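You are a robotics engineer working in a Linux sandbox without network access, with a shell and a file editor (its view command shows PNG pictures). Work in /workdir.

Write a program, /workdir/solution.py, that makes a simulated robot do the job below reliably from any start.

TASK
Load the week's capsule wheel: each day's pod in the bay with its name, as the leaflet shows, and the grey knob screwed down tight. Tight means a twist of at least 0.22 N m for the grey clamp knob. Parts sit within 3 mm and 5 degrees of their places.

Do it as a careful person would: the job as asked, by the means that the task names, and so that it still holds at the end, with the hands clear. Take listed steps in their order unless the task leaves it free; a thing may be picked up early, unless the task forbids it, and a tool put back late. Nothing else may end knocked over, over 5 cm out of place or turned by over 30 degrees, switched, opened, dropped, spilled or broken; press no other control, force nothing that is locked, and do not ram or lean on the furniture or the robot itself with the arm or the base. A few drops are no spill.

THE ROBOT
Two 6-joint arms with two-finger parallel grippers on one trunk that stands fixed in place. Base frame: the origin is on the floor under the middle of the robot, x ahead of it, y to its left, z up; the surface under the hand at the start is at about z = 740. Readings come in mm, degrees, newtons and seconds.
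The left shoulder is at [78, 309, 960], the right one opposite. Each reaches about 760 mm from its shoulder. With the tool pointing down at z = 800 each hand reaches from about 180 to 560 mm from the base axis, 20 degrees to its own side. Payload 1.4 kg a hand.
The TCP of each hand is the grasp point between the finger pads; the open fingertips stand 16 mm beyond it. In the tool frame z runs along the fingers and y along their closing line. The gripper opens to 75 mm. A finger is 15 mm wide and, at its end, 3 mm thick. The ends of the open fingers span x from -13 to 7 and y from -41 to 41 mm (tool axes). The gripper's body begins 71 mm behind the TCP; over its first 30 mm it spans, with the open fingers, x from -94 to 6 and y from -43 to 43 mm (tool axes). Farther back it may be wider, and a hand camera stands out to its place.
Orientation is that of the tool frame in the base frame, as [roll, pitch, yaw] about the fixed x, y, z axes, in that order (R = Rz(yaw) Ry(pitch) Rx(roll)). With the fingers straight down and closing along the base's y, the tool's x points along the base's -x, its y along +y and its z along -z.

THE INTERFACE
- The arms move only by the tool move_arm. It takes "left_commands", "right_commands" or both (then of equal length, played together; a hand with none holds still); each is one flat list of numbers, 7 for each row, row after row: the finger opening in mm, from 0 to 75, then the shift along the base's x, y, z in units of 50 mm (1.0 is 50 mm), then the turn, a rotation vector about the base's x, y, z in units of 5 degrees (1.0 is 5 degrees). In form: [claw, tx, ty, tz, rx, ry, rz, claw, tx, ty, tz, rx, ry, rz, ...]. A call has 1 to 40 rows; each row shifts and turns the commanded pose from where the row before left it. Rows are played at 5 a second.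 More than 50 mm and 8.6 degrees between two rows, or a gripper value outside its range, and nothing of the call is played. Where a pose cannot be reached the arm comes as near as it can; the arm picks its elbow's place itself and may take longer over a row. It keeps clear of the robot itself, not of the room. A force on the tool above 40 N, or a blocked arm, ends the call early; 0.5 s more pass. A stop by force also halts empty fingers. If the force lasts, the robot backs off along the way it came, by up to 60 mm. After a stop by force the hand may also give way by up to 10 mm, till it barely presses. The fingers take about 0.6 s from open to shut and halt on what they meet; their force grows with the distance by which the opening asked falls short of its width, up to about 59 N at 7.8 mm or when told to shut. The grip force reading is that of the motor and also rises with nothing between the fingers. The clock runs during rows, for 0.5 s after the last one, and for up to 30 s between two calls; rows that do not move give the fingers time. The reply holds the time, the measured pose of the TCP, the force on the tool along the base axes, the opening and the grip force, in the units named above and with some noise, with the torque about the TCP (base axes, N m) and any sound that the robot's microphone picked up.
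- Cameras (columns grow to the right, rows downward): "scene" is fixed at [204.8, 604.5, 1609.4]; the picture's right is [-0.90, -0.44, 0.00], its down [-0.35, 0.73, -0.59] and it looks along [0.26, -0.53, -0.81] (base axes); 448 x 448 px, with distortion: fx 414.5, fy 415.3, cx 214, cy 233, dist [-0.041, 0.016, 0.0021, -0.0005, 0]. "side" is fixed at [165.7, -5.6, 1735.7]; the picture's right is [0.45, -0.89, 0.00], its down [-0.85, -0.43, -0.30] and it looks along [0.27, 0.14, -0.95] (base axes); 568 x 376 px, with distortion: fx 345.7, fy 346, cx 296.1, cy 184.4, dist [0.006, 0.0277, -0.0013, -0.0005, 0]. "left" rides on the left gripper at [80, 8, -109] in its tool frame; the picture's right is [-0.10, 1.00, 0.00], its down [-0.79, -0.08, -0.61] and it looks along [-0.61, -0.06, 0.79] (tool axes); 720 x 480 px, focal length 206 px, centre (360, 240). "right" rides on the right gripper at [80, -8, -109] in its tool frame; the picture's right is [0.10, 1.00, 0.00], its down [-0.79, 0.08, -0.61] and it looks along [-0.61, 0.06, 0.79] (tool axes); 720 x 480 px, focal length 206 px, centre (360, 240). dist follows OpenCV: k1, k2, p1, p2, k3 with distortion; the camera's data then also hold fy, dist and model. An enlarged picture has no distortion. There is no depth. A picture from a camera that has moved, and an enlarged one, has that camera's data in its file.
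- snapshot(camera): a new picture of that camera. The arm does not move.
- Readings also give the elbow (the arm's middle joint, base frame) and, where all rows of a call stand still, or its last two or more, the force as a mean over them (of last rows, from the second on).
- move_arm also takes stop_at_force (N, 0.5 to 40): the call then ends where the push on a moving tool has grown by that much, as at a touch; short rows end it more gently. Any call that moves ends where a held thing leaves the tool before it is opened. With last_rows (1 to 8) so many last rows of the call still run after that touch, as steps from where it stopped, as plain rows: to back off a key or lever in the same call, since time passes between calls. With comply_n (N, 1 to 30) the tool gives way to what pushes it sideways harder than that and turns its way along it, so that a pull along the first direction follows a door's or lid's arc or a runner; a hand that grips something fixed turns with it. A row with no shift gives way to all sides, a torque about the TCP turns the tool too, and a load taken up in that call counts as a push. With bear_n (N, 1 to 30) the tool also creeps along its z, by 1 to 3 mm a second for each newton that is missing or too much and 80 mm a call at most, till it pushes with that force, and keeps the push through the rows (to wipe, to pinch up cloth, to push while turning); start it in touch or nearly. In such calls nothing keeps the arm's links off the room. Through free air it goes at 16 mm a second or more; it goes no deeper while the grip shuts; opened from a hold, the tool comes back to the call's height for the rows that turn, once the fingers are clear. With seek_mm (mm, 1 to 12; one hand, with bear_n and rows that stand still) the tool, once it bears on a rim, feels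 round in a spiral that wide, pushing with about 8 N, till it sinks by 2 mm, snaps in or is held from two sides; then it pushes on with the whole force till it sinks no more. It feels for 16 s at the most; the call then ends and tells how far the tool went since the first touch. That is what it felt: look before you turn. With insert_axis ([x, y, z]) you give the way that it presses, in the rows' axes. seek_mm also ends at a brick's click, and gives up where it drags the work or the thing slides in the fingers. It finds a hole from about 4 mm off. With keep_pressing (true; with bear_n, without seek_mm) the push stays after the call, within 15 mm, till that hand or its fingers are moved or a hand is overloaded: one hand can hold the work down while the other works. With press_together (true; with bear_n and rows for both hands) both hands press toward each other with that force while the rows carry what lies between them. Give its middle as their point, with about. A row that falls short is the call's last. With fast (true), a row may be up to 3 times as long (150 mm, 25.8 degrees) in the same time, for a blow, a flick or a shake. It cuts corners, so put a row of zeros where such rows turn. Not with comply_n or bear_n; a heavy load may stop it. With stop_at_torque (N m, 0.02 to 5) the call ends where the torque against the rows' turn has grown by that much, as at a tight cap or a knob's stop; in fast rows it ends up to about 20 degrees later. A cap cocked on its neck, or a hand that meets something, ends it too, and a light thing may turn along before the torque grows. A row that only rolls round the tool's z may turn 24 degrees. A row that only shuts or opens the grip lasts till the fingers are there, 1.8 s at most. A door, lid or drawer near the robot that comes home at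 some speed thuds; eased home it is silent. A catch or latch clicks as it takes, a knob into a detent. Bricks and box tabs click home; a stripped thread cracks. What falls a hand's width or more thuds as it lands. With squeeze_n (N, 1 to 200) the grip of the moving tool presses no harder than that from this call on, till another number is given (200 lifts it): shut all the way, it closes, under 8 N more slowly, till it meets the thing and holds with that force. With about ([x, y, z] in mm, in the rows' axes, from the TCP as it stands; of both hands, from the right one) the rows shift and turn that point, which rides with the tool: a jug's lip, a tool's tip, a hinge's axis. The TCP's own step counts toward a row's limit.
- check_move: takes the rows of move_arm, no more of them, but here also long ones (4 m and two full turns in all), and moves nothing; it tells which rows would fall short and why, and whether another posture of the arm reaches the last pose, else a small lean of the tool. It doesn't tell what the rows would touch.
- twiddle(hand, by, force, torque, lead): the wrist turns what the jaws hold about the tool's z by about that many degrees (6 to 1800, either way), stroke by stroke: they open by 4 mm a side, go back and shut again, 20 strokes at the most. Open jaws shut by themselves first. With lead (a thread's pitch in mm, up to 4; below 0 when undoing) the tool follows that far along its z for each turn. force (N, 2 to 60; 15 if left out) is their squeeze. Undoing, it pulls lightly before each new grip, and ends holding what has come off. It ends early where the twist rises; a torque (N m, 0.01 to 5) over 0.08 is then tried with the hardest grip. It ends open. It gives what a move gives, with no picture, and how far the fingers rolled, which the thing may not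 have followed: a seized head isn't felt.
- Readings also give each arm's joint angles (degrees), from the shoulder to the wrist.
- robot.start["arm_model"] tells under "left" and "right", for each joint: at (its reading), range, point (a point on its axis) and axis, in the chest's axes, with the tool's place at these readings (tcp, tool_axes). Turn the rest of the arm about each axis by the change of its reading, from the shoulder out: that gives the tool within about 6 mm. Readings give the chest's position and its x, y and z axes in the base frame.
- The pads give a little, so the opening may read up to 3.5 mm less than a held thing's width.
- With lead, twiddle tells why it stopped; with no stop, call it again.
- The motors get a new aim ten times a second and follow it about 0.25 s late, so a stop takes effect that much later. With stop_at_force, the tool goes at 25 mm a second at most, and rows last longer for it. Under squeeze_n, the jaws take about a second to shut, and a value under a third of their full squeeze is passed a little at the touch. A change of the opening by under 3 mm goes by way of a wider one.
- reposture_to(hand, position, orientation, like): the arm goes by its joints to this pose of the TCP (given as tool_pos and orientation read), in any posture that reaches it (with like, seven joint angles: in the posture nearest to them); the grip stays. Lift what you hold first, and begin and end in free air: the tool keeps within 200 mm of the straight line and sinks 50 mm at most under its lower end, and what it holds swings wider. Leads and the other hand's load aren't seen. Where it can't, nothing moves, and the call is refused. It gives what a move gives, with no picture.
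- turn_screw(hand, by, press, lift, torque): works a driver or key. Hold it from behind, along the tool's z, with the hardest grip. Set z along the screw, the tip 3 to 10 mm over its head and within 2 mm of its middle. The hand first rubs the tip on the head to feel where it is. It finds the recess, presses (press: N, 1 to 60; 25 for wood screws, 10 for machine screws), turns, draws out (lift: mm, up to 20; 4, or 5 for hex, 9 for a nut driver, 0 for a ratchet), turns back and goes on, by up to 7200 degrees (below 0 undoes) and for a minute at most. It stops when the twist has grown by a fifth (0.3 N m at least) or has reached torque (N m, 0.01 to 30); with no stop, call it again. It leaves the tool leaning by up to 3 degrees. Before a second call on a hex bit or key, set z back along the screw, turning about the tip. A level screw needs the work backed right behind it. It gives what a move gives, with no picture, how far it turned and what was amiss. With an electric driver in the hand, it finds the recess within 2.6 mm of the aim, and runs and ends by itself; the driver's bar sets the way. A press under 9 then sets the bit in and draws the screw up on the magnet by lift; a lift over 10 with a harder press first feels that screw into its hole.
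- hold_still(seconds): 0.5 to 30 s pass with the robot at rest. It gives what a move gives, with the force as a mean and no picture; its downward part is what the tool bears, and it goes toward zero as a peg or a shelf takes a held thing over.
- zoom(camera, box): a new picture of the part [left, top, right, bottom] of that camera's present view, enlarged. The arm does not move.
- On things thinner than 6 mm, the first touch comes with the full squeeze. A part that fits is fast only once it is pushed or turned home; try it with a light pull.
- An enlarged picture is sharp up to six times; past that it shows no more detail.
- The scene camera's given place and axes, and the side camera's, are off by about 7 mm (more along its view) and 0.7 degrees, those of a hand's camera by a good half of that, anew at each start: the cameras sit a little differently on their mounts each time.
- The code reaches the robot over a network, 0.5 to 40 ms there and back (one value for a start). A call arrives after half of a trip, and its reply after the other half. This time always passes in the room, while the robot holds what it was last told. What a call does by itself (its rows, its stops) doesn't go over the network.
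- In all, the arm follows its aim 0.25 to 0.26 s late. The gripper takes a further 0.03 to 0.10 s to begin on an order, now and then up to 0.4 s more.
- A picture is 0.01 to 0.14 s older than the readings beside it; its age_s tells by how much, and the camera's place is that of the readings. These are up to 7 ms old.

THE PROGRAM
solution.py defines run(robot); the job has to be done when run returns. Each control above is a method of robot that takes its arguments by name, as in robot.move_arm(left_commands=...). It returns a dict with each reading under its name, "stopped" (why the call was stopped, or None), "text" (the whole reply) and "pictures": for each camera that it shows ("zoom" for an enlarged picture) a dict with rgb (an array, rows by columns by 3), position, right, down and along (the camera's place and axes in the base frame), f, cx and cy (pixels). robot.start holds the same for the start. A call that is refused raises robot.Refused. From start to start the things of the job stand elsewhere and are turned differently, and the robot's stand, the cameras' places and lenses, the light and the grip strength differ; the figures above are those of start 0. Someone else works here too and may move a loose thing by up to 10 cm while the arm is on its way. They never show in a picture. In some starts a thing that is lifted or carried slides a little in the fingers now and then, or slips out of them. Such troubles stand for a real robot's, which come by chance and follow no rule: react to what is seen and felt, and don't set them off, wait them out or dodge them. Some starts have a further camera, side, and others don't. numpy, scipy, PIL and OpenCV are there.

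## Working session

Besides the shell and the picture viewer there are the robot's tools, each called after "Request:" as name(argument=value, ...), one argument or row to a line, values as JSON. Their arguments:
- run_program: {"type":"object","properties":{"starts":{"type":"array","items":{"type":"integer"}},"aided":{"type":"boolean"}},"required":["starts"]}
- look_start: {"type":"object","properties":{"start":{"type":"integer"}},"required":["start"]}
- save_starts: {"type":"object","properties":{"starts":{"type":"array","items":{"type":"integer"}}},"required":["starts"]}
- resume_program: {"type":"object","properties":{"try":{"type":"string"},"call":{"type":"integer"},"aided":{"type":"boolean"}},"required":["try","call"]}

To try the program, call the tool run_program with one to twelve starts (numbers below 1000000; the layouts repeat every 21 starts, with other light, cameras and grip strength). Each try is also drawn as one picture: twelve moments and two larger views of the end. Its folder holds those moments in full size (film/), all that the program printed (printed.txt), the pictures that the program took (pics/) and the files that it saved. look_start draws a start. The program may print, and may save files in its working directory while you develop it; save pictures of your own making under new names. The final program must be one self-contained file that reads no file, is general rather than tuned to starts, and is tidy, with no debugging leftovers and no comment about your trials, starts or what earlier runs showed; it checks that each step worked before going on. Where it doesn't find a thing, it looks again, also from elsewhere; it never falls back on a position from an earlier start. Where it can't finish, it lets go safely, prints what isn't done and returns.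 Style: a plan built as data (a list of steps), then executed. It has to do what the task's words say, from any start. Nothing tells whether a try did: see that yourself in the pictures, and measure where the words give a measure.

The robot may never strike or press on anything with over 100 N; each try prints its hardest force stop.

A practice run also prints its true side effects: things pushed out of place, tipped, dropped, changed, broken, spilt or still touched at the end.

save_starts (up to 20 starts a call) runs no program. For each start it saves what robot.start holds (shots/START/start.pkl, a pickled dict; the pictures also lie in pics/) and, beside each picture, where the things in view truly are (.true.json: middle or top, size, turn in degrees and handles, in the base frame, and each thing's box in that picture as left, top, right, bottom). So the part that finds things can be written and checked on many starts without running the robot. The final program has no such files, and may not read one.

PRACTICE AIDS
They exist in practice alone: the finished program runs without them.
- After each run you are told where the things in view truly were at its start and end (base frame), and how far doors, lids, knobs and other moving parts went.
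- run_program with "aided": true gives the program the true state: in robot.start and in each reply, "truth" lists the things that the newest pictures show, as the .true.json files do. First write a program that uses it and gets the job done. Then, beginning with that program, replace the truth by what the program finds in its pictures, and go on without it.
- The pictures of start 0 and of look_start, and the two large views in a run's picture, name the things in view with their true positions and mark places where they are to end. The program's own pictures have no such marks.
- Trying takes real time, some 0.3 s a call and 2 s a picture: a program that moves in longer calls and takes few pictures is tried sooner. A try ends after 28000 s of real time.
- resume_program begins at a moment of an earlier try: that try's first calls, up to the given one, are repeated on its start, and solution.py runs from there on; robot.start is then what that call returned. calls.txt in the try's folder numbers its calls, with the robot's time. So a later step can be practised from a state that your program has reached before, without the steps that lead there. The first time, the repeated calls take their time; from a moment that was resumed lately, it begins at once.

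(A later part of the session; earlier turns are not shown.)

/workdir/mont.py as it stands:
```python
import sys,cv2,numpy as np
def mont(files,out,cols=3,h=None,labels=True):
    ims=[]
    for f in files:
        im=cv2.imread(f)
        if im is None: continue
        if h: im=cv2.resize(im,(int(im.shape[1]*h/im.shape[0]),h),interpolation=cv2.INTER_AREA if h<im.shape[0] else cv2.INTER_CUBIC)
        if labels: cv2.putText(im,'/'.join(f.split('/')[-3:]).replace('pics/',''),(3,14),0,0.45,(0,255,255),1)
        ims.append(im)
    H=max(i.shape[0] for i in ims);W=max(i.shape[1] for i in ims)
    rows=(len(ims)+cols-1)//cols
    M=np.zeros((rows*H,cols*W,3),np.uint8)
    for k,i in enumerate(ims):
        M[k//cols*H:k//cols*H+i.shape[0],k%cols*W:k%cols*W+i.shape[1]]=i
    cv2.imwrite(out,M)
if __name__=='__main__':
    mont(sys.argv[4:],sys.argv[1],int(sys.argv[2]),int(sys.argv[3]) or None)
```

Request:
run_program(
  starts=[9],
  aided=true,
)

```text
start 9: the program ran to its end; ended at 0 s after 8 calls; force stops 0; side effects: none; picture: runs/004_start9/film.png
truly, at the start (base frame, mm): red monday pod middle [409.0, 38.0, 754.0], turned -114.0 degrees; orange tuesday pod middle [439.0, 550.0, 754.0], turned -168.0 degrees; yellow wednesday pod middle [615.0, -140.0, 754.0], turned 24.0 degrees; green thursday pod middle [714.0, 198.0, 766.0], turned -9.0 degrees; blue friday pod middle [538.0, 50.0, 766.0], turned 21.0 degrees; purple saturday pod middle [404.0, 374.0, 754.0], turned -14.0 degrees; pink sunday pod middle [498.0, -81.0, 766.0], turned 175.0 degrees; grey clamp knob middle [590.0, 492.0, 763.0], turned -128.0 degrees; pod wheel middle [550.0, 210.0, 780.0], turned -90.0 degrees
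truly, at the end (base frame, mm): red monday pod middle [409.0, 38.0, 754.0], turned -114.0 degrees; orange tuesday pod middle [439.0, 550.0, 754.0], turned -168.0 degrees; yellow wednesday pod middle [615.0, -140.0, 754.0], turned 24.0 degrees; green thursday pod middle [714.0, 198.0, 766.0], turned -9.0 degrees; blue friday pod middle [538.0, 50.0, 766.0], turned 21.0 degrees; purple saturday pod middle [404.0, 374.0, 754.0], turned -14.0 degrees; pink sunday pod middle [498.0, -81.0, 766.0], turned 175.0 degrees; grey clamp knob middle [590.0, 492.0, 763.0], turned -128.0 degrees; pod wheel middle [550.0, 210.0, 780.0], turned -90.0 degrees
{'zoom': {'position': array([ 363. , -446.6, 1531.6]), 'right': array([ 0.9393, -0.343 ,  0.    ]), 'down': array([-0.2568, -0.7032, -0.663 ]), 'along': array([ 0.2274,  0.6228, -0.7486]), 'f': 906.5, 'cx': 71.2, 'cy': 357.7, 'age_s': 0.091, 'rgb': (448, 448, 3)}}
{'zoom': {'position': array([ 363. , -446.6, 1531.6]), 'right': array([ 0.9393, -0.343 ,  0.    ]), 'down': array([-0.2568, -0.7032, -0.663 ]), 'along': array([ 0.2274,  0.6228, -0.7486]), 'f': 2802.7, 'cx': -421.7, 'cy': 952.5, 'age_s': 0.101, 'rgb': (448, 448, 3)}}
{'zoom': {'position': array([ 363. , -446.6, 1531.6]), 'right': array([ 0.9393, -0.343 ,  0.    ]), 'down': array([-0.2568, -0.7032, -0.663 ]), 'along': array([ 0.2274,  0.6228, -0.7486]), 'f': 2826.3, 'cx': -251.8, 'cy': 709.0, 'age_s': 0.045, 'rgb': (448, 448, 3)}}
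{'zoom': {'position': array([ 363. , -446.6, 1531.6]), 'right': array([ 0.9393, -0.343 ,  0.    ]), 'down': array([-0.2568, -0.7032, -0.663 ]), 'along': array([ 0.2274,  0.6228, -0.7486]), 'f': 2534.5, 'cx': -513.9, 'cy': 238.0, 'age_s': 0.055, 'rgb': (448, 448, 3)}}
{'zoom': {'position': array([ 363. , -446.6, 1531.6]), 'right': array([ 0.9393, -0.343 ,  0.    ]), 'down': array([-0.2568, -0.7032, -0.663 ]), 'along': array([ 0.2274,  0.6228, -0.7486]), 'f': 2446.2, 'cx': -561.0, 'cy': 581.3, 'age_s': 0.065, 'rgb': (448, 448, 3)}}
{'zoom': {'position': array([ 363. , -446.6, 1531.6]), 'right': array([ 0.9393, -0.343 ,  0.    ]), 'down': array([-0.2568, -0.7032, -0.663 ]), 'along': array([ 0.2274,  0.6228, -0.7486]), 'f': 1971.6, 'cx': 306.5, 'cy': 191.4, 'age_s': 0.075, 'rgb': (448, 448, 3)}}
{'zoom': {'position': array([ 363. , -446.6, 1531.6]), 'right': array([ 0.9393, -0.343 ,  0.    ]), 'down': array([-0.2568, -0.7032, -0.663 ]), 'along': array([ 0.2274,  0.6228, -0.7486]), 'f': 3654.4, 'cx': 505.4, 'cy': 753.8, 'age_s': 0.095, 'rgb': (448, 448, 3)}}
{'zoom': {'position': array([ 363. , -446.6, 1531.6]), 'right': array([ 0.9393, -0.343 ,  0.    ]), 'down': array([-0.2568, -0.7032, -0.663 ]), 'along': array([ 0.2274,  0.6228, -0.7486]), 'f': 4275.5, 'cx': 178.9, 'cy': -386.9, 'age_s': 0.048, 'rgb': (448, 448, 3)}}
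7.46 times; it has an f, cx and cy of its own
dict_keys(['stopped', 'text', '7.46 times; it has an f, cx and cy of its own', 'truth', 'pictures'])
['Refused', 'start']
```

```bash
cd /workdir; ls -R runs/004_start9; cat runs/004_start9/calls.txt; python3 mont.py v/a.png 4 0 runs/004_start9/pics/*zoom*.png
```

```text
runs/004_start9:
calls.txt
film
film.png
pics
printed.txt
solution.py

runs/004_start9/film:
00_0s.png
01_0s.png
02_0s.png
03_0s.png
04_0s.png
05_0s.png
06_0s.png
07_0s.png
08_0s.png
09_0s.png
10_0s.png
11_0s.png

runs/004_start9/pics:
000_left.json
000_left.png
000_right.json
000_right.png
000_scene.json
000_scene.png
000_side.json
000_side.png
001_zoom.json
001_zoom.png
002_zoom.json
002_zoom.png
003_zoom.json
003_zoom.png
004_zoom.json
004_zoom.png
005_zoom.json
005_zoom.png
006_zoom.json
006_zoom.png
007_zoom.json
007_zoom.png
008_zoom.json
008_zoom.png
1 0.1 s zoom
2 0.1 s zoom
3 0.1 s zoom
4 0.1 s zoom
5 0.1 s zoom
6 0.1 s zoom
7 0.1 s zoom
8 0.1 s zoom
```

View /workdir/v/a.png

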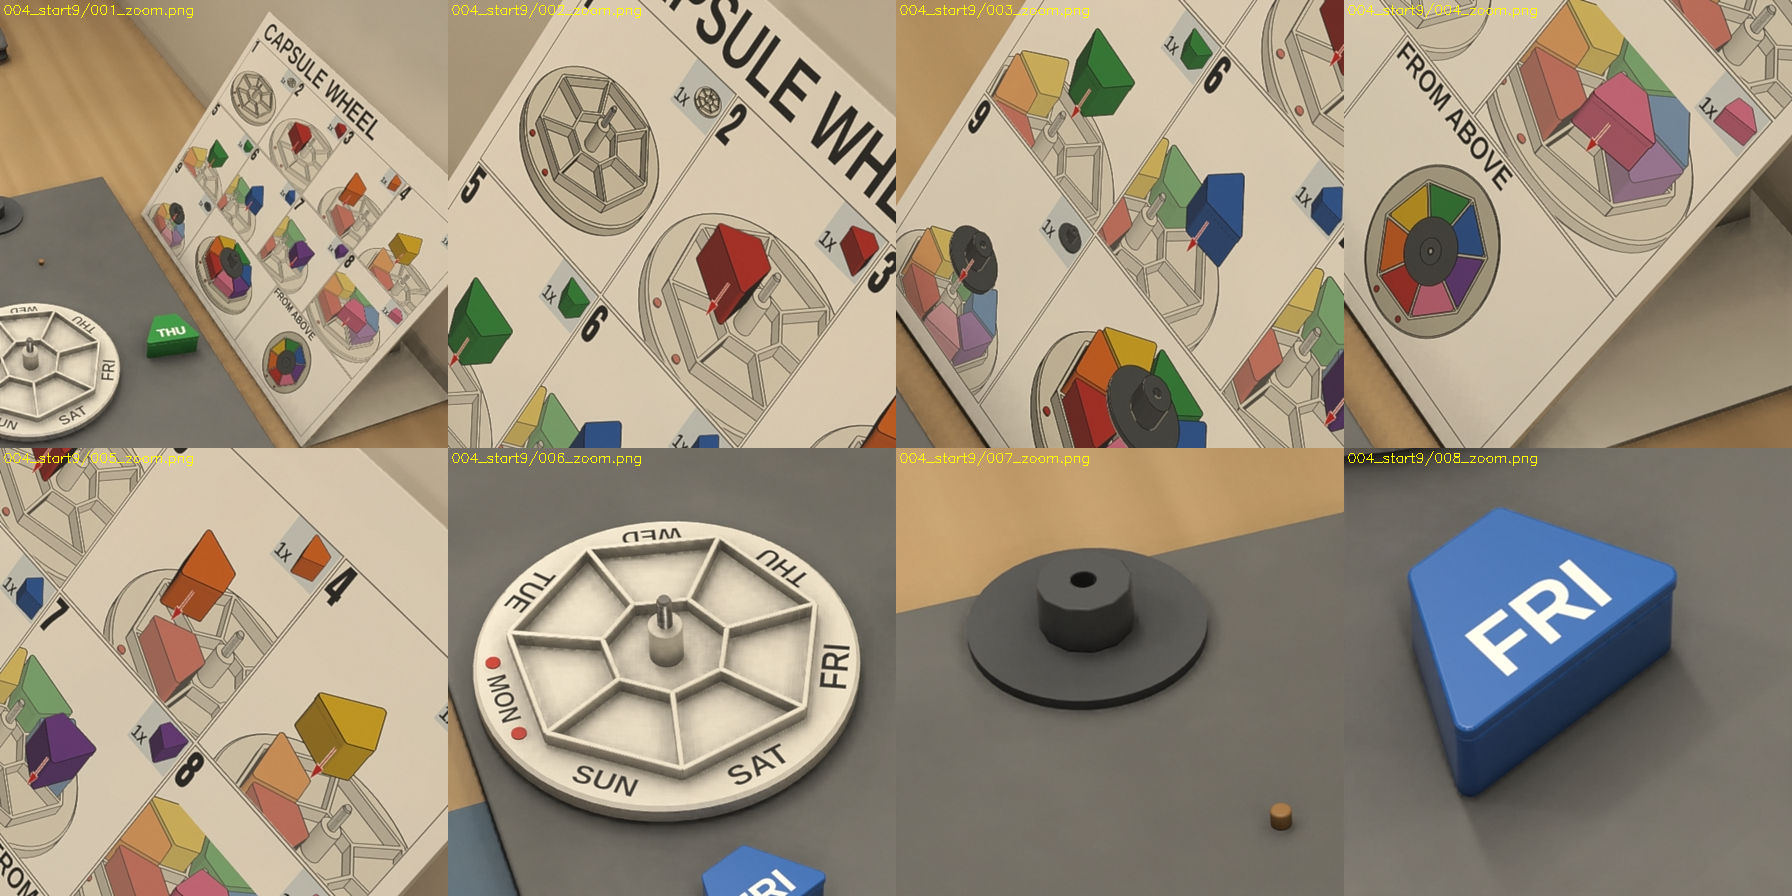

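```bash
cd /workdir; cat > solution.py <<'E'
import numpy as np, pickle, time
from scipy.spatial.transform import Rotation as Rot
def pose(r,h):
    return np.array(r[h+'_tool_pos']), Rot.from_euler('xyz',r[h+'_orientation'],degrees=True).as_matrix()
def run(robot):
    log=[]
    cmd={h:pose(robot.start,h) for h in('left','right')}
    def go(h,p,R,g,hold=2,**k):
        p0,R0=cmd[h]
        dp=np.array(p,float)-p0; rv=Rot.from_matrix(R@R0.T).as_rotvec(degrees=True)
        n=int(max(1,np.ceil(np.linalg.norm(dp)/30),np.ceil(np.linalg.norm(rv)/7)))
        rows=[g,*(dp/n/50),*(rv/n/5)]*n+[g,0,0,0,0,0,0]*hold
        t=time.time()
        r=robot.move_arm(**{h+'_commands':[float(x) for x in rows]},**k)
        cmd[h]=(np.array(p,float),R)
        pm,Rm=pose(r,h)
        print('cmd',np.round(p,1),'err',np.round(pm-p,1),np.round(Rot.from_matrix(Rm@R.T).as_rotvec(degrees=True),1),r[h+'_joint angles'],r[h+'_contact_force'],r['stopped'],list(r['pictures']),'t',r['clock'],round(time.time()-t,2))
        log.append(r)
        return r
    def zoom(c,b):
        t=time.time()
        r=robot.zoom(camera=c,box=b); log.append(r); print('zoom',round(time.time()-t,2))
    D=np.diag([-1.,1,-1])
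    Rz=lambda a:Rot.from_euler('z',a,degrees=True).as_matrix()
    Ry=lambda a:Rot.from_euler('y',a,degrees=True).as_matrix()
    r=go('left',[470,250,900],Rz(-10)@Ry(-10)@D,75)
    print(r['text'])
    r=go('left',[520,215,850],Rz(-10)@Ry(-10)@D,75)
    zoom('left',[240,140,480,300])
    r=go('left',[520,215,850],Rz(-10)@Ry(-10)@D,40)
    zoom('left',[240,140,480,300])
    r=go('left',[520,215,850],Rz(-10)@Ry(-10)@D,0,hold=4)
    zoom('left',[240,140,480,300])
    zoom('scene',[90,120,270,300])
    zoom('side',[200,60,400,200])
    r=go('left',[520,215,850],Rz(70)@D,40)
    zoom('scene',[90,120,270,300])
    r=go('left',[520,215,850],Rz(-90)@D,40)
    zoom('scene',[90,120,270,300])
    print(robot.check_move(left_commands=[40,3,0,0,0,0,0]))
    print(robot.hold_still(seconds=1)['text'])
    print(robot.snapshot(camera='left').keys())
    pickle.dump(log,open('log.pkl','wb'))
E
```

```text
(no output)
```

Request:
run_program(
  starts=[9],
)

```text
start 9: the program ran to its end; ended at 18 s after 16 calls; force stops 0; side effects: none; picture: runs/005_start9/film.png
truly, at the start (base frame, mm): red monday pod middle [409.0, 38.0, 754.0], turned -114.0 degrees; orange tuesday pod middle [439.0, 550.0, 754.0], turned -168.0 degrees; yellow wednesday pod middle [615.0, -140.0, 754.0], turned 24.0 degrees; green thursday pod middle [714.0, 198.0, 766.0], turned -9.0 degrees; blue friday pod middle [538.0, 50.0, 766.0], turned 21.0 degrees; purple saturday pod middle [404.0, 374.0, 754.0], turned -14.0 degrees; pink sunday pod middle [498.0, -81.0, 766.0], turned 175.0 degrees; grey clamp knob middle [590.0, 492.0, 763.0], turned -128.0 degrees; pod wheel middle [550.0, 210.0, 780.0], turned -90.0 degrees
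truly, at the end (base frame, mm): red monday pod middle [409.0, 38.0, 754.0], turned -114.0 degrees; orange tuesday pod middle [439.0, 550.0, 754.0], turned -168.0 degrees; yellow wednesday pod middle [615.0, -140.0, 754.0], turned 24.0 degrees; green thursday pod middle [714.0, 198.0, 766.0], turned -9.0 degrees; blue friday pod middle [538.0, 50.0, 766.0], turned 21.0 degrees; purple saturday pod middle [404.0, 374.0, 754.0], turned -14.0 degrees; pink sunday pod middle [498.0, -81.0, 766.0], turned 175.0 degrees; grey clamp knob middle [590.0, 492.0, 763.0], turned -128.0 degrees; pod wheel middle [550.0, 210.0, 780.0], turned -90.0 degrees; dark work board middle [600.0, 210.0, 749.0], turned -90.0 degrees; leaflet middle [881.0, 228.0, 873.0], turned -89.0 degrees
8.3, 89.2, -3.0]
left_elbow: [224.3, 278.0, 1180.0]
right_tool_pos: [255.2, -93.4, 1012.0]
right_orientation: [179.5, -0.1, -179.9]
right_contact_force: [-0.3, 0.5, -0.6]
right_mean force: [0.16, 0.02, -0.13]
right_moment: [-0.01, 0.04, -0.04]
right_grip_width: 75.0
right_finger_force: 0.0
right_joint angles: [40.6, 9.8, 0.0, 86.6, 83.4, 89.6, 40.4]
right_elbow: [108.5, -258.1, 1222.3]
left joints allow a turn about the tool's z of: [120.0, -120.0]
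chest position: [0.0, -0.0, 960.1]
chest axes: [[1.0, 0.0, 0.0], [0.0, 1.0, 0.0], [0.0, 0.0, 1.0]]
cmd [520 215 850] err [-0.9  0.9  1.4] [-0.4  0.3 -0.1] [10.2, 49.1, 0.0, 63.1, 58.0, 89.7, 0.2] [-12.2, 3.3, -1.0] None [] t 4.7 1.34
zoom 1.64
cmd [520 215 850] err [0.2 0.9 1.5] [-0.2  0.1 -0.1] [10.3, 49.2, 0.0, 62.9, 58.0, 89.8, 0.2] [-3.0, 1.3, -0.2] None [] t 6.0 0.96
zoom 1.77
cmd [520 215 850] err [0.2 1.1 1.5] [-0.3  0.1 -0.1] [10.2, 49.2, 0.0, 62.9, 57.9, 89.7, 0.2] [-2.9, 0.6, -0.1] None [] t 7.9 1.35
zoom 1.19
zoom 1.03
zoom 0.75
cmd [520 215 850] err [ 0.5  0.6 -2.8] [ 0.3  0.1 -0.3] [5.3, 52.1, 0.0, 59.5, 68.5, 90.2, 75.0] [2.6, -0.2, 0.0] None [] t 11.3 2.42
zoom 1.37
cmd [520 215 850] err [-0.9  2.7 -3.8] [0.3 0.8 0.2] [15.4, 52.6, 0.0, 58.8, 69.4, 90.0, -74.4] [-0.2, -1.0, -0.4] None [] t 16.8 4.05
zoom 1.57
{'stopped': None, 'text': 'left hand would fall short: row 1 (row 1: joint 4 at its end (1 is at the shoulder); short by 107.0 mm and 0.0 degrees; no clear posture reaches the last pose from here)', 'left hand would fall short': 'row 1 (row 1: joint 4 at its end (1 is at the shoulder); short by 107.0 mm and 0.0 degrees; no clear posture reaches the last pose from here)', 'pictures': {}}
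clock: 18.3
left_tool_pos: [519.2, 217.7, 846.3]
left_orientation: [-179.2, -0.3, 90.2]
left_contact_force: [0.5, 0.9, -0.8]
left_mean force: [0.81, -0.15, -0.58]
left_moment: [0.0, 0.0, 0.02]
left_grip_width: 39.9
left_finger_force: 0.1
left_joint angles: [15.4, 52.6, 0.0, 58.8, 69.3, 90.0, -74.4]
left_elbow: [282.3, 242.7, 1118.4]
right_tool_pos: [255.2, -93.4, 1012.0]
right_orientation: [179.5, -0.1, -179.9]
right_contact_force: [-0.2, 0.3, -0.2]
right_mean force: [-0.02, -0.27, 0.05]
right_moment: [0.0, -0.03, 0.01]
right_grip_width: 75.0
right_finger_force: 0.0
right_joint angles: [40.6, 9.8, 0.0, 86.6, 83.4, 89.6, 40.4]
right_elbow: [108.5, -258.1, 1222.3]
chest position: [0.0, -0.0, 960.1]
chest axes: [[1.0, 0.0, 0.0], [0.0, 1.0, 0.0], [0.0, 0.0, 1.0]]
dict_keys(['stopped', 'text', 'taken', 'pictures'])
```

```bash
cd /workdir; grep -E '^(cmd|zoom)' runs/005_start9/printed.txt | head -3; ls runs/005_start9 runs/005_start9/pics | tr '\n' ' '; python3 mont.py v/a.png 3 440 runs/005_start9/pics/0{16,03,05,07,08,09,11,13}*.png
```

```text
cmd [470 250 900] err [ 0.1 -0.5  1.3] [-0.3  0.1 -0.1] [7.0, 33.3, 0.0, 78.4, 58.3, 89.2, -3.0] [-3.0, 0.6, -0.6] None [] t 3.2 2.69
cmd [520 215 850] err [-0.9  0.9  1.4] [-0.4  0.3 -0.1] [10.2, 49.1, 0.0, 63.1, 58.0, 89.7, 0.2] [-12.2, 3.3, -1.0] None [] t 4.7 1.34
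zoom 1.64
runs/005_start9: calls.txt film film.png log.pkl pics printed.txt solution.py  runs/005_start9/pics: 000_left.json 000_left.png 000_right.json 000_right.png 000_scene.json 000_scene.png 000_side.json 000_side.png 003_zoom.json 003_zoom.png 006_zoom.json 006_zoom.png 008_zoom.json 008_zoom.png 009_zoom.json 009_zoom.png 010_zoom.json 010_zoom.png 013_zoom.json 013_zoom.png 016_zoom.json 016_zoom.png 019_left.json 019_left.png [ WARN:0@0.032] global loadsave.cpp:275 findDecoder imread_('runs/005_start9/pics/005*.png'): can't open/read file: check file path/integrity
[ WARN:0@0.032] global loadsave.cpp:275 findDecoder imread_('runs/005_start9/pics/007*.png'): can't open/read file: check file path/integrity
[ WARN:0@0.048] global loadsave.cpp:275 findDecoder imread_('runs/005_start9/pics/011*.png'): can't open/read file: check file path/integrity
```

View /workdir/v/a.png

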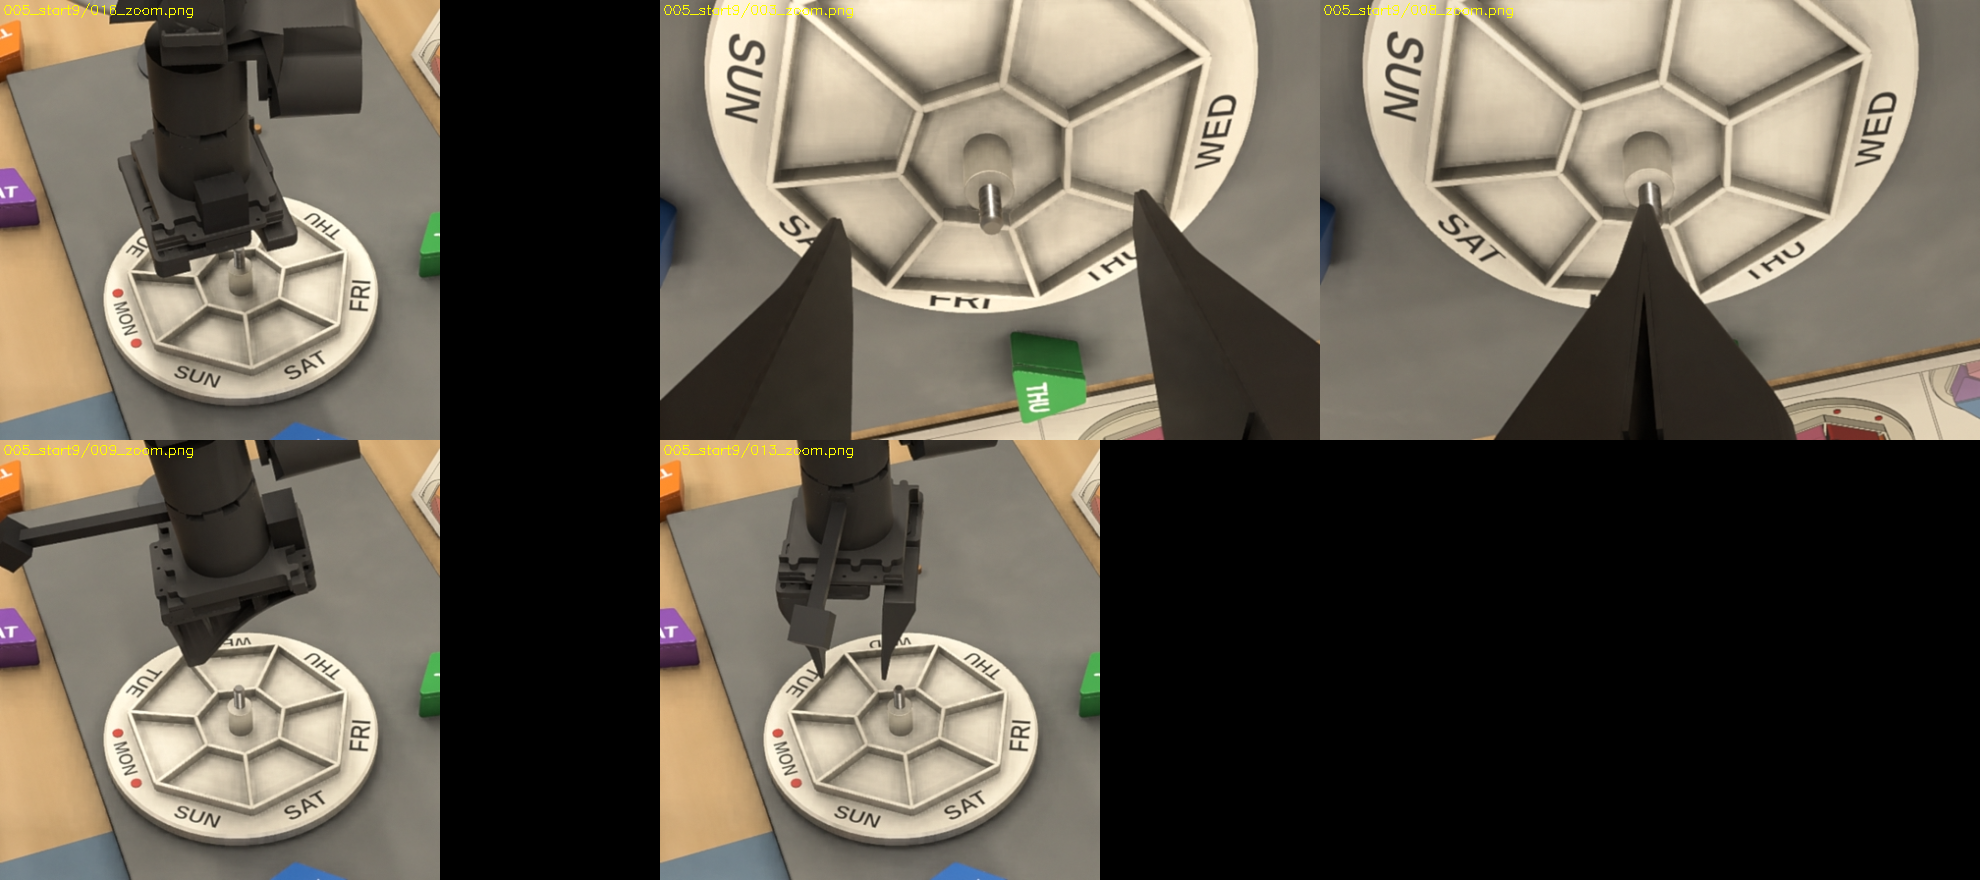

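```bash
cd /workdir; cat runs/005_start9/calls.txt | tr '\n' ';'; cat runs/005_start9/pics/003_zoom.json; python3 - <<'E'
import cv2
a=cv2.imread('runs/005_start9/pics/003_zoom.png');print(a.shape)
cv2.imwrite('v/a.png',cv2.resize(a,None,fx=2,fy=2,interpolation=cv2.INTER_CUBIC))
a=cv2.imread('runs/004_start9/pics/006_zoom.png');print(a.shape)
cv2.imwrite('v/b.png',cv2.resize(a[50:400],None,fx=3,fy=3,interpolation=cv2.INTER_CUBIC))
E
```

```text
1 3.2 s move_arm;2 4.7 s move_arm;3 4.7 s zoom;4 6.0 s move_arm;5 6.0 s zoom;6 7.9 s move_arm;7 7.9 s zoom;8 8.0 s zoom;9 8.0 s zoom;10 11.3 s move_arm;11 11.3 s zoom;12 16.8 s move_arm;13 16.8 s zoom;14 16.8 s check_move;15 18.3 s hold_still;16 18.4 s snapshot;{"position": [423.8, 241.2, 945.4], "right": [0.269, 0.9631, 0.0095], "down": [0.6489, -0.1886, 0.7372], "along": [0.7118, -0.1922, -0.6757], "f": 618.4, "cx": 360.0, "cy": 300.0, "age_s": 0.043}(480, 720, 3)
(448, 448, 3)
```

View /workdir/v/a.png

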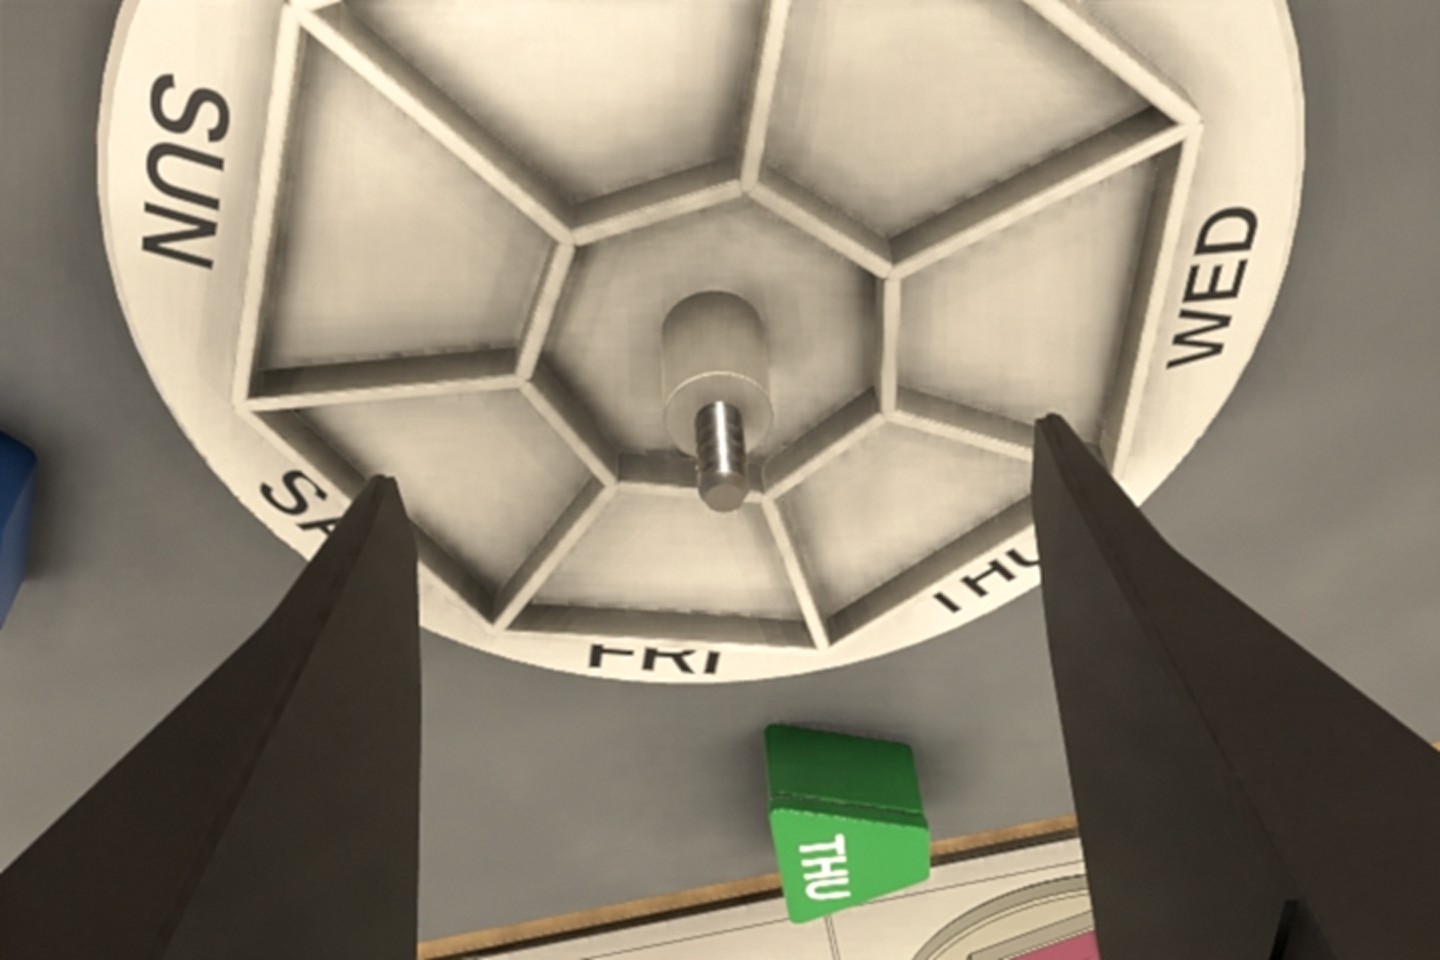

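View /workdir/v/b.png

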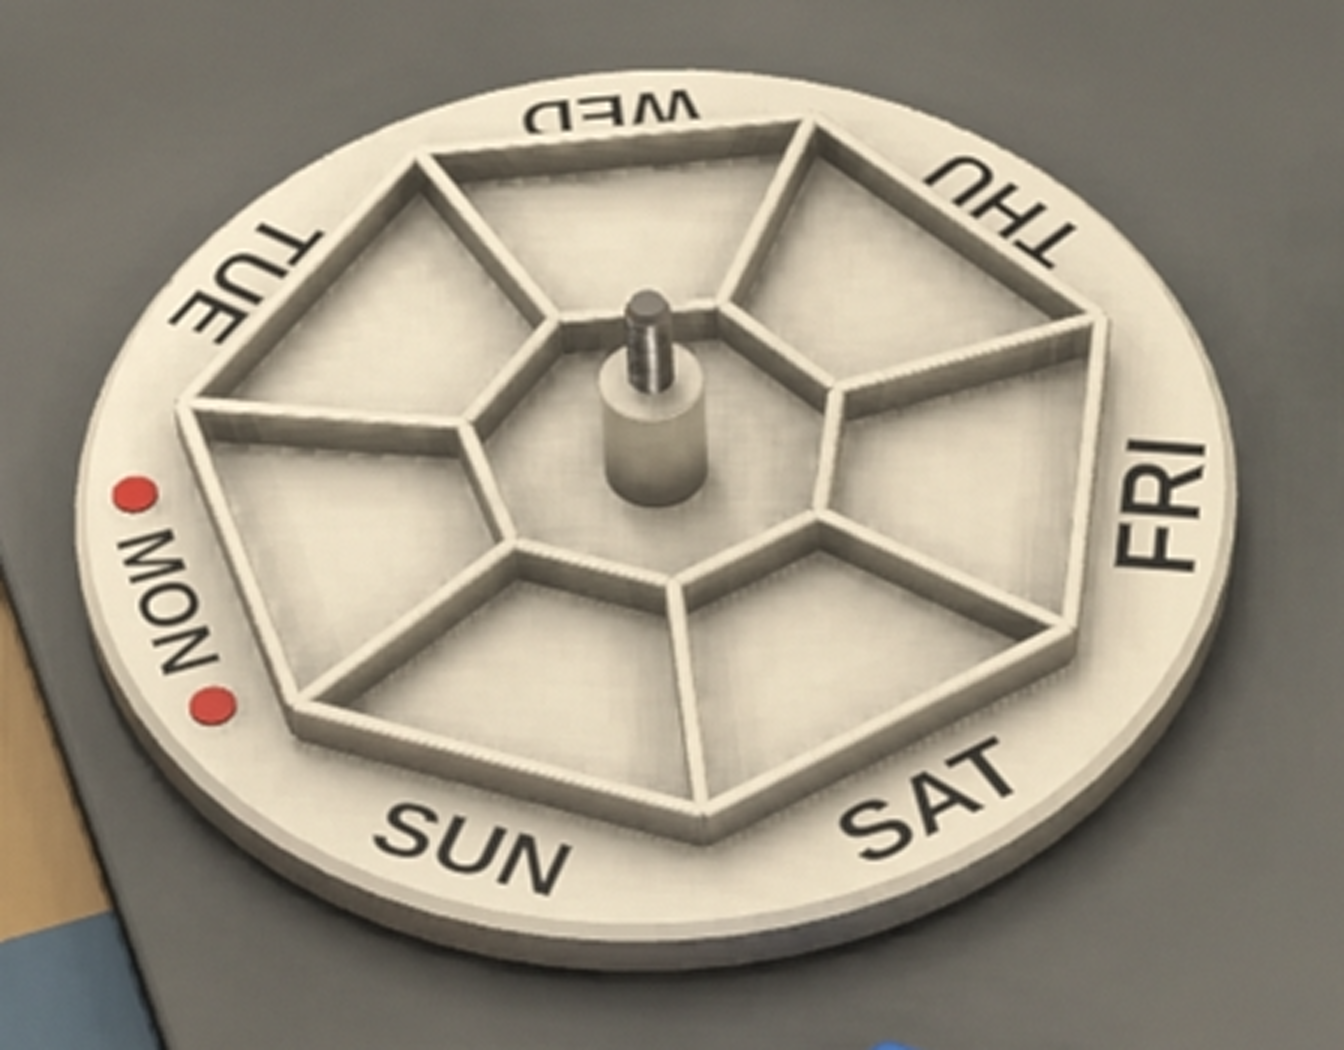

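```bash
cd /workdir; cat > fit1.py <<'E'
import numpy as np, cv2, json
from scipy.optimize import least_squares
from scipy.spatial.transform import Rotation as Rot
from scipy.ndimage import map_coordinates, gaussian_filter
def load(f):
    c=json.load(open(f+'.json')); c['rgb']=cv2.imread(f+'.png')[:,:,::-1].copy(); return c
A=load('runs/005_start9/pics/003_zoom');B=load('runs/004_start9/pics/006_zoom')
W=np.array([550,210,752.])
def proj(c,d,P):
    P=Rot.from_rotvec(d[:3]).apply(P)+d[3:]+W
    q=(P-c['position'])@np.array([c['right'],c['down'],c['along']]).T
    return q[:,:2]/q[:,2:]*c['f']+[c['cx'],c['cy']]
va=np.radians(180-360/14-np.arange(7)*360/7)
U=np.c_[np.cos(va),np.sin(va)]
def model(g):
    ai,ao,zw,zp,zd=g[:5]; k=1/np.cos(np.pi/7)
    return np.r_[np.c_[U*ao*k,[zw]*7],np.c_[U*ai*k,[zw]*7],[[0,0,56],[0,0,zp]]]
b=np.array([(187,405),(421,157),(811,122),(1101,316),(1069,626),(704,812),(296,701),(464,425),(555,317),(722,304),(835,391),(821,513),(675,584),(511,541),(647,306),(652,380)])/3+[0,50]
n=np.nan
a=np.array([(n,n),(1192,125),(n,n),(821,643),(500,625),(243,403),(295,5),(748,187),(890,272),(888,410),(767,495),(615,485),(526,378),(570,238),(723,491),(718,415)])/2
# rim points
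ra=np.array([(1304,150),(1262,340),(700,683),(150,365),(98,150)])/2
rb_top=np.array([(680,68),(1237,510),(77,520),(660,941)])/3+[0,50]
rb_bot=np.array([(650,972)])/3+[0,50]
th=np.linspace(0,2*np.pi,3000)
def cd(c,d,r,z,pts):
    uv=proj(c,d,np.c_[r*np.cos(th),r*np.sin(th),th*0+z])
    cen=proj(c,d,np.array([[0,0,z]]))[0]
    out=[]
    for p in pts:
        i=np.linalg.norm(uv-p,axis=1).argmin(); t=uv[(i+1)%2999]-uv[i]; t/=np.linalg.norm(t); out.append(t[0]*(p-uv[i])[1]-t[1]*(p-uv[i])[0])
    return out
def res(x):
    M=model(x[12:]); zd=x[16]
    return np.r_[np.nan_to_num(proj(A,x[:6],M)-a).ravel(),(proj(B,x[6:12],M)-b).ravel(),cd(A,x[:6],100,zd,ra),cd(B,x[6:12],100,zd,rb_top),cd(B,x[6:12],100,0,rb_bot)]
s=least_squares(res,np.r_[np.zeros(12),28,72,18,36,9])
print(np.round(s.x,3),np.degrees(s.x[:3]),np.degrees(s.x[6:9]),np.round(s.fun,1))
def back(c,d,uv,z):
    R=Rot.from_rotvec(d[:3]).as_matrix(); o=R.T@(np.array(c['position'])-W-d[3:])
    v=R.T@np.array([c['right'],c['down'],c['along']]).T@np.r_[(np.array(uv)-[c['cx'],c['cy']])/c['f'],1]
    return o+v*(z-o[2])/v[2]
for z in (8,9,10,11,12):print(z,[np.round(back(B,s.x[6:12],np.array(p)/3+[0,50],z),1) for p in[(135,494),(212,706),(113,494),(157,494),(655,506),(705,843)]])
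print([np.round(back(A,s.x[:6],np.array(p)/2,s.x[15]),1) for p in[(663,415),(773,415)]],[np.round(back(A,s.x[:6],np.array(p)/2,55),1) for p in[(697,485),(749,485)]])
E
python3 fit1.py
```

```text
[-3.0000e-02  2.1000e-02  2.6000e-02 -2.5860e+00 -3.3860e+00 -2.7570e+00
 -1.5000e-02  0.0000e+00 -1.0000e-03  9.8400e-01 -9.7610e+00 -5.7250e+00
  2.9898e+01  7.3899e+01  2.2525e+01  3.7102e+01  1.3468e+01] [-1.70521221  1.19555798  1.50549026] [-0.85919648  0.01447819 -0.04673783] [ 0.   0.  -0.2 -0.6  0.   0.   2.3  2.2 -1.6  0.7 -0.  -0.7  1.2  1.1
 -0.7 -1.4  0.7  0.4 -0.7  0.3 -0.4 -0.6  0.2 -1.7 -1.7 -0.4 -0.  -0.
  0.3  1.8  0.1  0.1 -0.7 -0.1 -0.5 -0.7  0.6 -1.  -0.2  0.6 -0.8  0.1
 -0.3 -1.2  0.8  0.4  0.1 -0.2  0.8  1.1 -0.3  0.3  0.8 -0.7 -0.7 -0.1
 -0.3 -0.4  1.1  0.5  0.3 -0.7  0.1  0.1 -0.7  0.8  1.5 -0.9  1.1  0.5
  0.7  0.1  2.5 -4. ]
8 [array([-85.4,  31.6,   8. ]), array([-85.6, -19.3,   8. ]), array([-89. ,  32.9,   8. ]), array([-81.8,  30.3,   8. ]), array([-1.5, -2.4,  8. ]), array([-17. , -75.8,   8. ])]
9 [array([-85.5,  30.7,   9. ]), array([-85.7, -20.1,   9. ]), array([-89.1,  32. ,   9. ]), array([-82. ,  29.4,   9. ]), array([-1.7, -3.2,  9. ]), array([-17.3, -76.5,   9. ])]
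10 [array([-85.7,  29.8,  10. ]), array([-85.8, -20.9,  10. ]), array([-89.3,  31.1,  10. ]), array([-82.1,  28.5,  10. ]), array([-1.9, -4.1, 10. ]), array([-17.5, -77.3,  10. ])]
11 [array([-85.8,  28.9,  11. ]), array([-86. , -21.8,  11. ]), array([-89.4,  30.2,  11. ]), array([-82.2,  27.6,  11. ]), array([-2.2, -4.9, 11. ]), array([-17.7, -78.1,  11. ])]
12 [array([-85.9,  28. ,  12. ]), array([-86.1, -22.6,  12. ]), array([-89.5,  29.3,  12. ]), array([-82.4,  26.7,  12. ]), array([-2.4, -5.8, 12. ]), array([-17.9, -78.8,  12. ])]
[array([-3. , -8.5, 37.1]), array([ 2.9,  8.5, 37.1])] [array([-2.4, -3.5, 55. ]), array([ 0.3,  4. , 55. ])]
```

```bash
mkdir -p /workdir/src /workdir/exp; cd /workdir; cat > src/a_head.py <<'E'
import itertools

import cv2
import numpy as np
from scipy.ndimage import gaussian_filter1d, map_coordinates
from scipy.optimize import least_squares
from scipy.spatial import ConvexHull
from scipy.spatial.transform import Rotation


# ---------------------------------------------------------------- poses (4 x 4, mm, degrees)

def turn(axis, degrees):
    """Rotation matrices about a coordinate axis (0, 1 or 2), for one angle or an array."""
    angle = np.radians(np.asarray(degrees, float))
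    i, j = (axis + 1) % 3, (axis + 2) % 3
    out = np.zeros(angle.shape + (3, 3))
    out[..., axis, axis] = 1
    out[..., i, i] = out[..., j, j] = np.cos(angle)
    out[..., j, i] = np.sin(angle)
    out[..., i, j] = -np.sin(angle)
    return out


def pose(position=(0, 0, 0), rotation=np.eye(3)):
    position = np.asarray(position, float)
    out = np.zeros(np.broadcast_shapes(position.shape[:-1], rotation.shape[:-2]) + (4, 4))
    out[..., :3, :3], out[..., :3, 3], out[..., 3, 3] = rotation, position, 1
    return out


def inv(T):
    back = np.swapaxes(T[..., :3, :3], -1, -2)
    return pose(-(back @ T[..., :3, 3:])[..., 0], back)


def apply(T, points):
    return np.asarray(points, float) @ np.swapaxes(T[..., :3, :3], -1, -2) + (
        T[:3, 3] if T.ndim == 2 else T[..., None, :3, 3])


def shifted(T, shift):
    out = np.array(T)
    out[..., :3, 3] += shift
    return out


def spin(vector):
    return Rotation.from_rotvec(vector, degrees=True).as_matrix()


def gap(a, b):
    """The shift and the rotation vector that take pose a to pose b, as six numbers."""
    twist = Rotation.from_matrix(b[:3, :3] @ a[:3, :3].T).as_rotvec(degrees=True)
    return np.r_[b[:3, 3] - a[:3, 3], twist]


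def nudged(T, step):
    """Pose T after the six-number step (see gap)."""
    return pose(T[:3, 3] + step[:3], spin(step[3:]) @ T[:3, :3])


def norm(vector):
    return np.linalg.norm(vector, axis=-1)


def unit(vector):
    return vector / np.maximum(norm(vector), 1e-9)[..., None]


def tilt_of(T):
    return np.degrees(np.arccos(np.clip(T[..., 2, 2], -1, 1)))


def heading_of(T):
    return np.degrees(np.arctan2(T[..., 1, 0], T[..., 0, 0]))


E
cat > src/b_kin.py <<'E'
# ---------------------------------------------------------------- the arm's kinematics

class Linkage:
    """Joints: heading, shoulder, elbow, wrist pitch, wrist swing and roll."""

    def __init__(self, model, chest):
        point, at = np.array(model["point"]), np.array(model["at"])
        axis, tool_axes = np.array(model["axis"]), np.array(model["tool_axes"])
        self.base = np.r_[point[0, :2], point[1, 2]] + chest
        self.offset = norm(point[1, :2] - point[0, :2])
        self.upper, self.fore = norm(point[3] - point[1]), norm(point[4] - point[3])
        bend = np.arccos((point[3] - point[1]) @ (point[4] - point[3]) / self.upper / self.fore)
        self.crank = at[3] - np.degrees(bend)
        wrist = point[5] + axis[5] * ((point[6] - point[5]) @ axis[5])
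        self.neck = norm(wrist - point[4])
        self.tool = tool_axes @ (np.array(model["tcp"]) - wrist)
        limits = np.array(model["range"])[[0, 1, 3, 4, 5, 6]]
        limits[0] = -110, 110
        limits[2, 0] = self.crank + 10
        limits[4] -= limits[4].mean()
        self.limits = limits

    def frames(self, q):
        """The shoulder, elbow, wrist pitch and wrist centre points, and the tool's pose."""
        q = np.asarray(q, float)
        heading = turn(2, q[..., 0])
        pitch = q[..., 1] + q[..., 2] + q[..., 3]
        points = [self.base + self.offset * heading[..., 0]]
        for length, angle in ((self.upper, q[..., 1]), (self.fore, q[..., 1] + q[..., 2] - self.crank),
                              (self.neck, pitch)):
            points.append(points[-1] + length * (heading @ turn(1, angle))[..., 2])
        rotation = heading @ turn(1, pitch) @ turn(0, q[..., 4]) @ turn(2, q[..., 5])
        return points, pose(points[-1] + rotation @ self.tool, rotation)

    def forward(self, q):
        return self.frames(q)[1]

    def inverse(self, T):
        """Joint angles for tool poses, and how many degrees they keep from their limits."""
        wrist = T[..., :3, 3] - T[..., :3, :3] @ self.tool - self.base
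        heading = np.degrees(np.arctan2(wrist[..., 1], wrist[..., 0]))
        M = turn(2, -heading) @ T[..., :3, :3]
        pitch = np.arctan2(M[..., 0, 2], M[..., 2, 2]) % (2 * np.pi)
        swing = -np.arcsin(np.clip(M[..., 1, 2], -1, 1))
        roll = np.arctan2(M[..., 1, 0], M[..., 1, 1])
        out = norm(wrist[..., :2]) - self.offset - self.neck * np.sin(pitch)
        up = wrist[..., 2] - self.neck * np.cos(pitch)
        span = np.hypot(out, up)
        cosine = (span ** 2 - self.upper ** 2 - self.fore ** 2) / (2 * self.upper * self.fore)
        bend = np.arccos(np.clip(cosine, -1, 1))
        shoulder = np.arctan2(out, up) - np.arctan2(self.fore * np.sin(bend),
                                                    self.upper + self.fore * np.cos(bend))
        elbow = bend + np.radians(self.crank)
        q = np.degrees(np.stack([np.radians(heading), shoulder, elbow, pitch - shoulder - elbow,
                                 swing, roll], -1))
        room = np.minimum(q - self.limits[:, 0], self.limits[:, 1] - q).min(-1)
        return q, room - np.maximum(span - self.upper - self.fore, 0)


E
cat > t_kin.py <<'E'
exec(open('src/a_head.py').read()+open('src/b_kin.py').read())
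import pickle
np.set_printoptions(precision=2,suppress=True,linewidth=160)
for s in (0,9,3):
    d=pickle.load(open(f'shots/{s}/start.pkl','rb'))
    for h in('left','right'):
        L=Linkage(d['arm_model'][h],np.array(d['chest position']))
        T=pose(d[h+'_tool_pos'],Rotation.from_euler('xyz',d[h+'_orientation'],degrees=True).as_matrix())
        q,room=L.inverse(T)
        print(L.base,L.offset,L.upper,L.fore,L.crank,L.neck,L.tool,q,d[h+'_joint angles'],room,gap(L.forward(q),T).max())
        p=d['pictures'][h]; C=pose(p['position'],np.c_[p['right'],p['down'],p['along']])
        print((inv(T)@C)[:3].ravel())
d=pickle.load(open(f'shots/9/start.pkl','rb'));L=Linkage(d['arm_model']['left'],np.array(d['chest position']))
for r in pickle.load(open('runs/005_start9/log.pkl','rb')):
    if 'left_tool_pos' in r:
        T=pose(r['left_tool_pos'],Rotation.from_euler('xyz',r['left_orientation'],degrees=True).as_matrix())
        print(L.inverse(T),r['left_joint angles'])
E
python3 t_kin.py
```

```text
[ 60.  300.  959.9] 20.03521899056759 263.994772675521 252.21919038804327 13.771693938812902 74.0029050187539 [ 43.97   0.06 166.29] [ 26.76   5.84 100.46  73.53  -0.8   26.56] [-26.8, 5.9, 0.0, 100.5, 73.5, 90.8, -26.5] 14.473193338113518 1.1368683772161603e-13
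[  -0.1    -0.79   -0.61   79.56    1.     -0.08   -0.06    8.5     0.     -0.61    0.79 -109.11]
[  60.  -300.   959.9] 19.990247622278215 263.9700361783511 252.179955587275 13.76959424120406 74.02680355597167 [ 43.95   0.07 166.3 ] [12.56  8.48 97.26 74.07 -0.37 12.56] [12.6, 8.5, 0.0, 97.3, 74.1, 89.6, 12.5] 13.926755309091988 1.1207927608997778e-15
[   0.1    -0.79   -0.61   79.81    1.      0.08    0.06   -7.54    0.     -0.61    0.79 -109.19]
[ 60.  300.  960.1] 19.998499943745788 263.9634444388086 252.18507093006124 13.765358151354292 73.95474669648172 [ 43.96  -0.03 166.32] [ 34.66   4.55 101.99  73.18  -0.05  34.55] [-34.6, 4.6, 0.0, 101.9, 73.3, 90.0, -34.6] 14.817499727998879 1.1368683772161603e-13
[  -0.1    -0.79   -0.61   80.71    1.     -0.08   -0.06    7.92    0.     -0.61    0.79 -109.46]
[  60.  -300.   960.1] 20.000999975001253 263.9699604121651 252.27104471183367 13.756300648978879 74.03496893110776 [ 44.02  -0.01 166.27] [40.62  9.86 86.59 83.36 -0.37 40.52] [40.6, 9.8, 0.0, 86.6, 83.4, 89.6, 40.4] 4.639345211358119 1.1368683772161603e-13
[   0.1    -0.79   -0.61   80.41    1.      0.08    0.06   -8.1    -0.     -0.61    0.79 -109.52]
[ 59.9 299.9 959.9] 19.982242116439284 264.0194121650906 252.24317631999483 13.769435122922943 74.04744759720928 [ 43.98   0.1  166.32] [ 30.22   5.27 101.14  73.51  -0.76  30.02] [-30.2, 5.3, 0.0, 101.2, 73.5, 90.8, -30.0] 14.492823064963133 2.0945339344441916e-14
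[  -0.1    -0.79   -0.61   80.35    1.     -0.08   -0.06    8.32   -0.     -0.61    0.79 -109.49]
[  59.9 -300.1  959.9] 19.99649969369639 263.9830676388166 252.2430177428109 13.761706745322897 73.98693619275156 [ 44.02  -0.06 166.25] [24.95  5.67 91.39 82.77 -0.36 24.95] [25.0, 5.6, 0.0, 91.4, 82.8, 89.6, 24.9] 5.227340469624579 2.3605388621959384e-15
[   0.1    -0.79   -0.61   80.3     1.      0.08    0.06   -7.44   -0.     -0.61    0.79 -109.15]
(array([-7.  , 33.34, 78.41, 58.28,  0.82,  2.95]), np.float64(29.724934048436964)) [7.0, 33.3, 0.0, 78.4, 58.3, 89.2, -3.0]
(array([-10.23,  49.16,  63.05,  57.98,   0.36,  -0.22]), np.float64(30.01778060268063)) [10.2, 49.1, 0.0, 63.1, 58.0, 89.7, 0.2]
(array([-10.28,  49.35,  62.7 ,  58.05,   0.17,  -0.17]), np.float64(29.945448279629346)) [10.3, 49.2, 0.0, 62.9, 58.0, 89.8, 0.2]
(array([-10.22,  49.34,  62.72,  58.05,   0.26,  -0.21]), np.float64(29.954972249599415)) [10.2, 49.2, 0.0, 62.9, 57.9, 89.7, 0.2]
(array([ -5.27,  52.16,  59.45,  68.53,  -0.25, -74.97]), np.float64(19.46788516475972)) [5.3, 52.1, 0.0, 59.5, 68.5, 90.2, 75.0]
(array([-15.4 ,  52.7 ,  58.77,  69.38,  -0.07,  74.4 ]), np.float64(18.62384275626995)) [15.4, 52.6, 0.0, 58.8, 69.4, 90.0, -74.4]
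```

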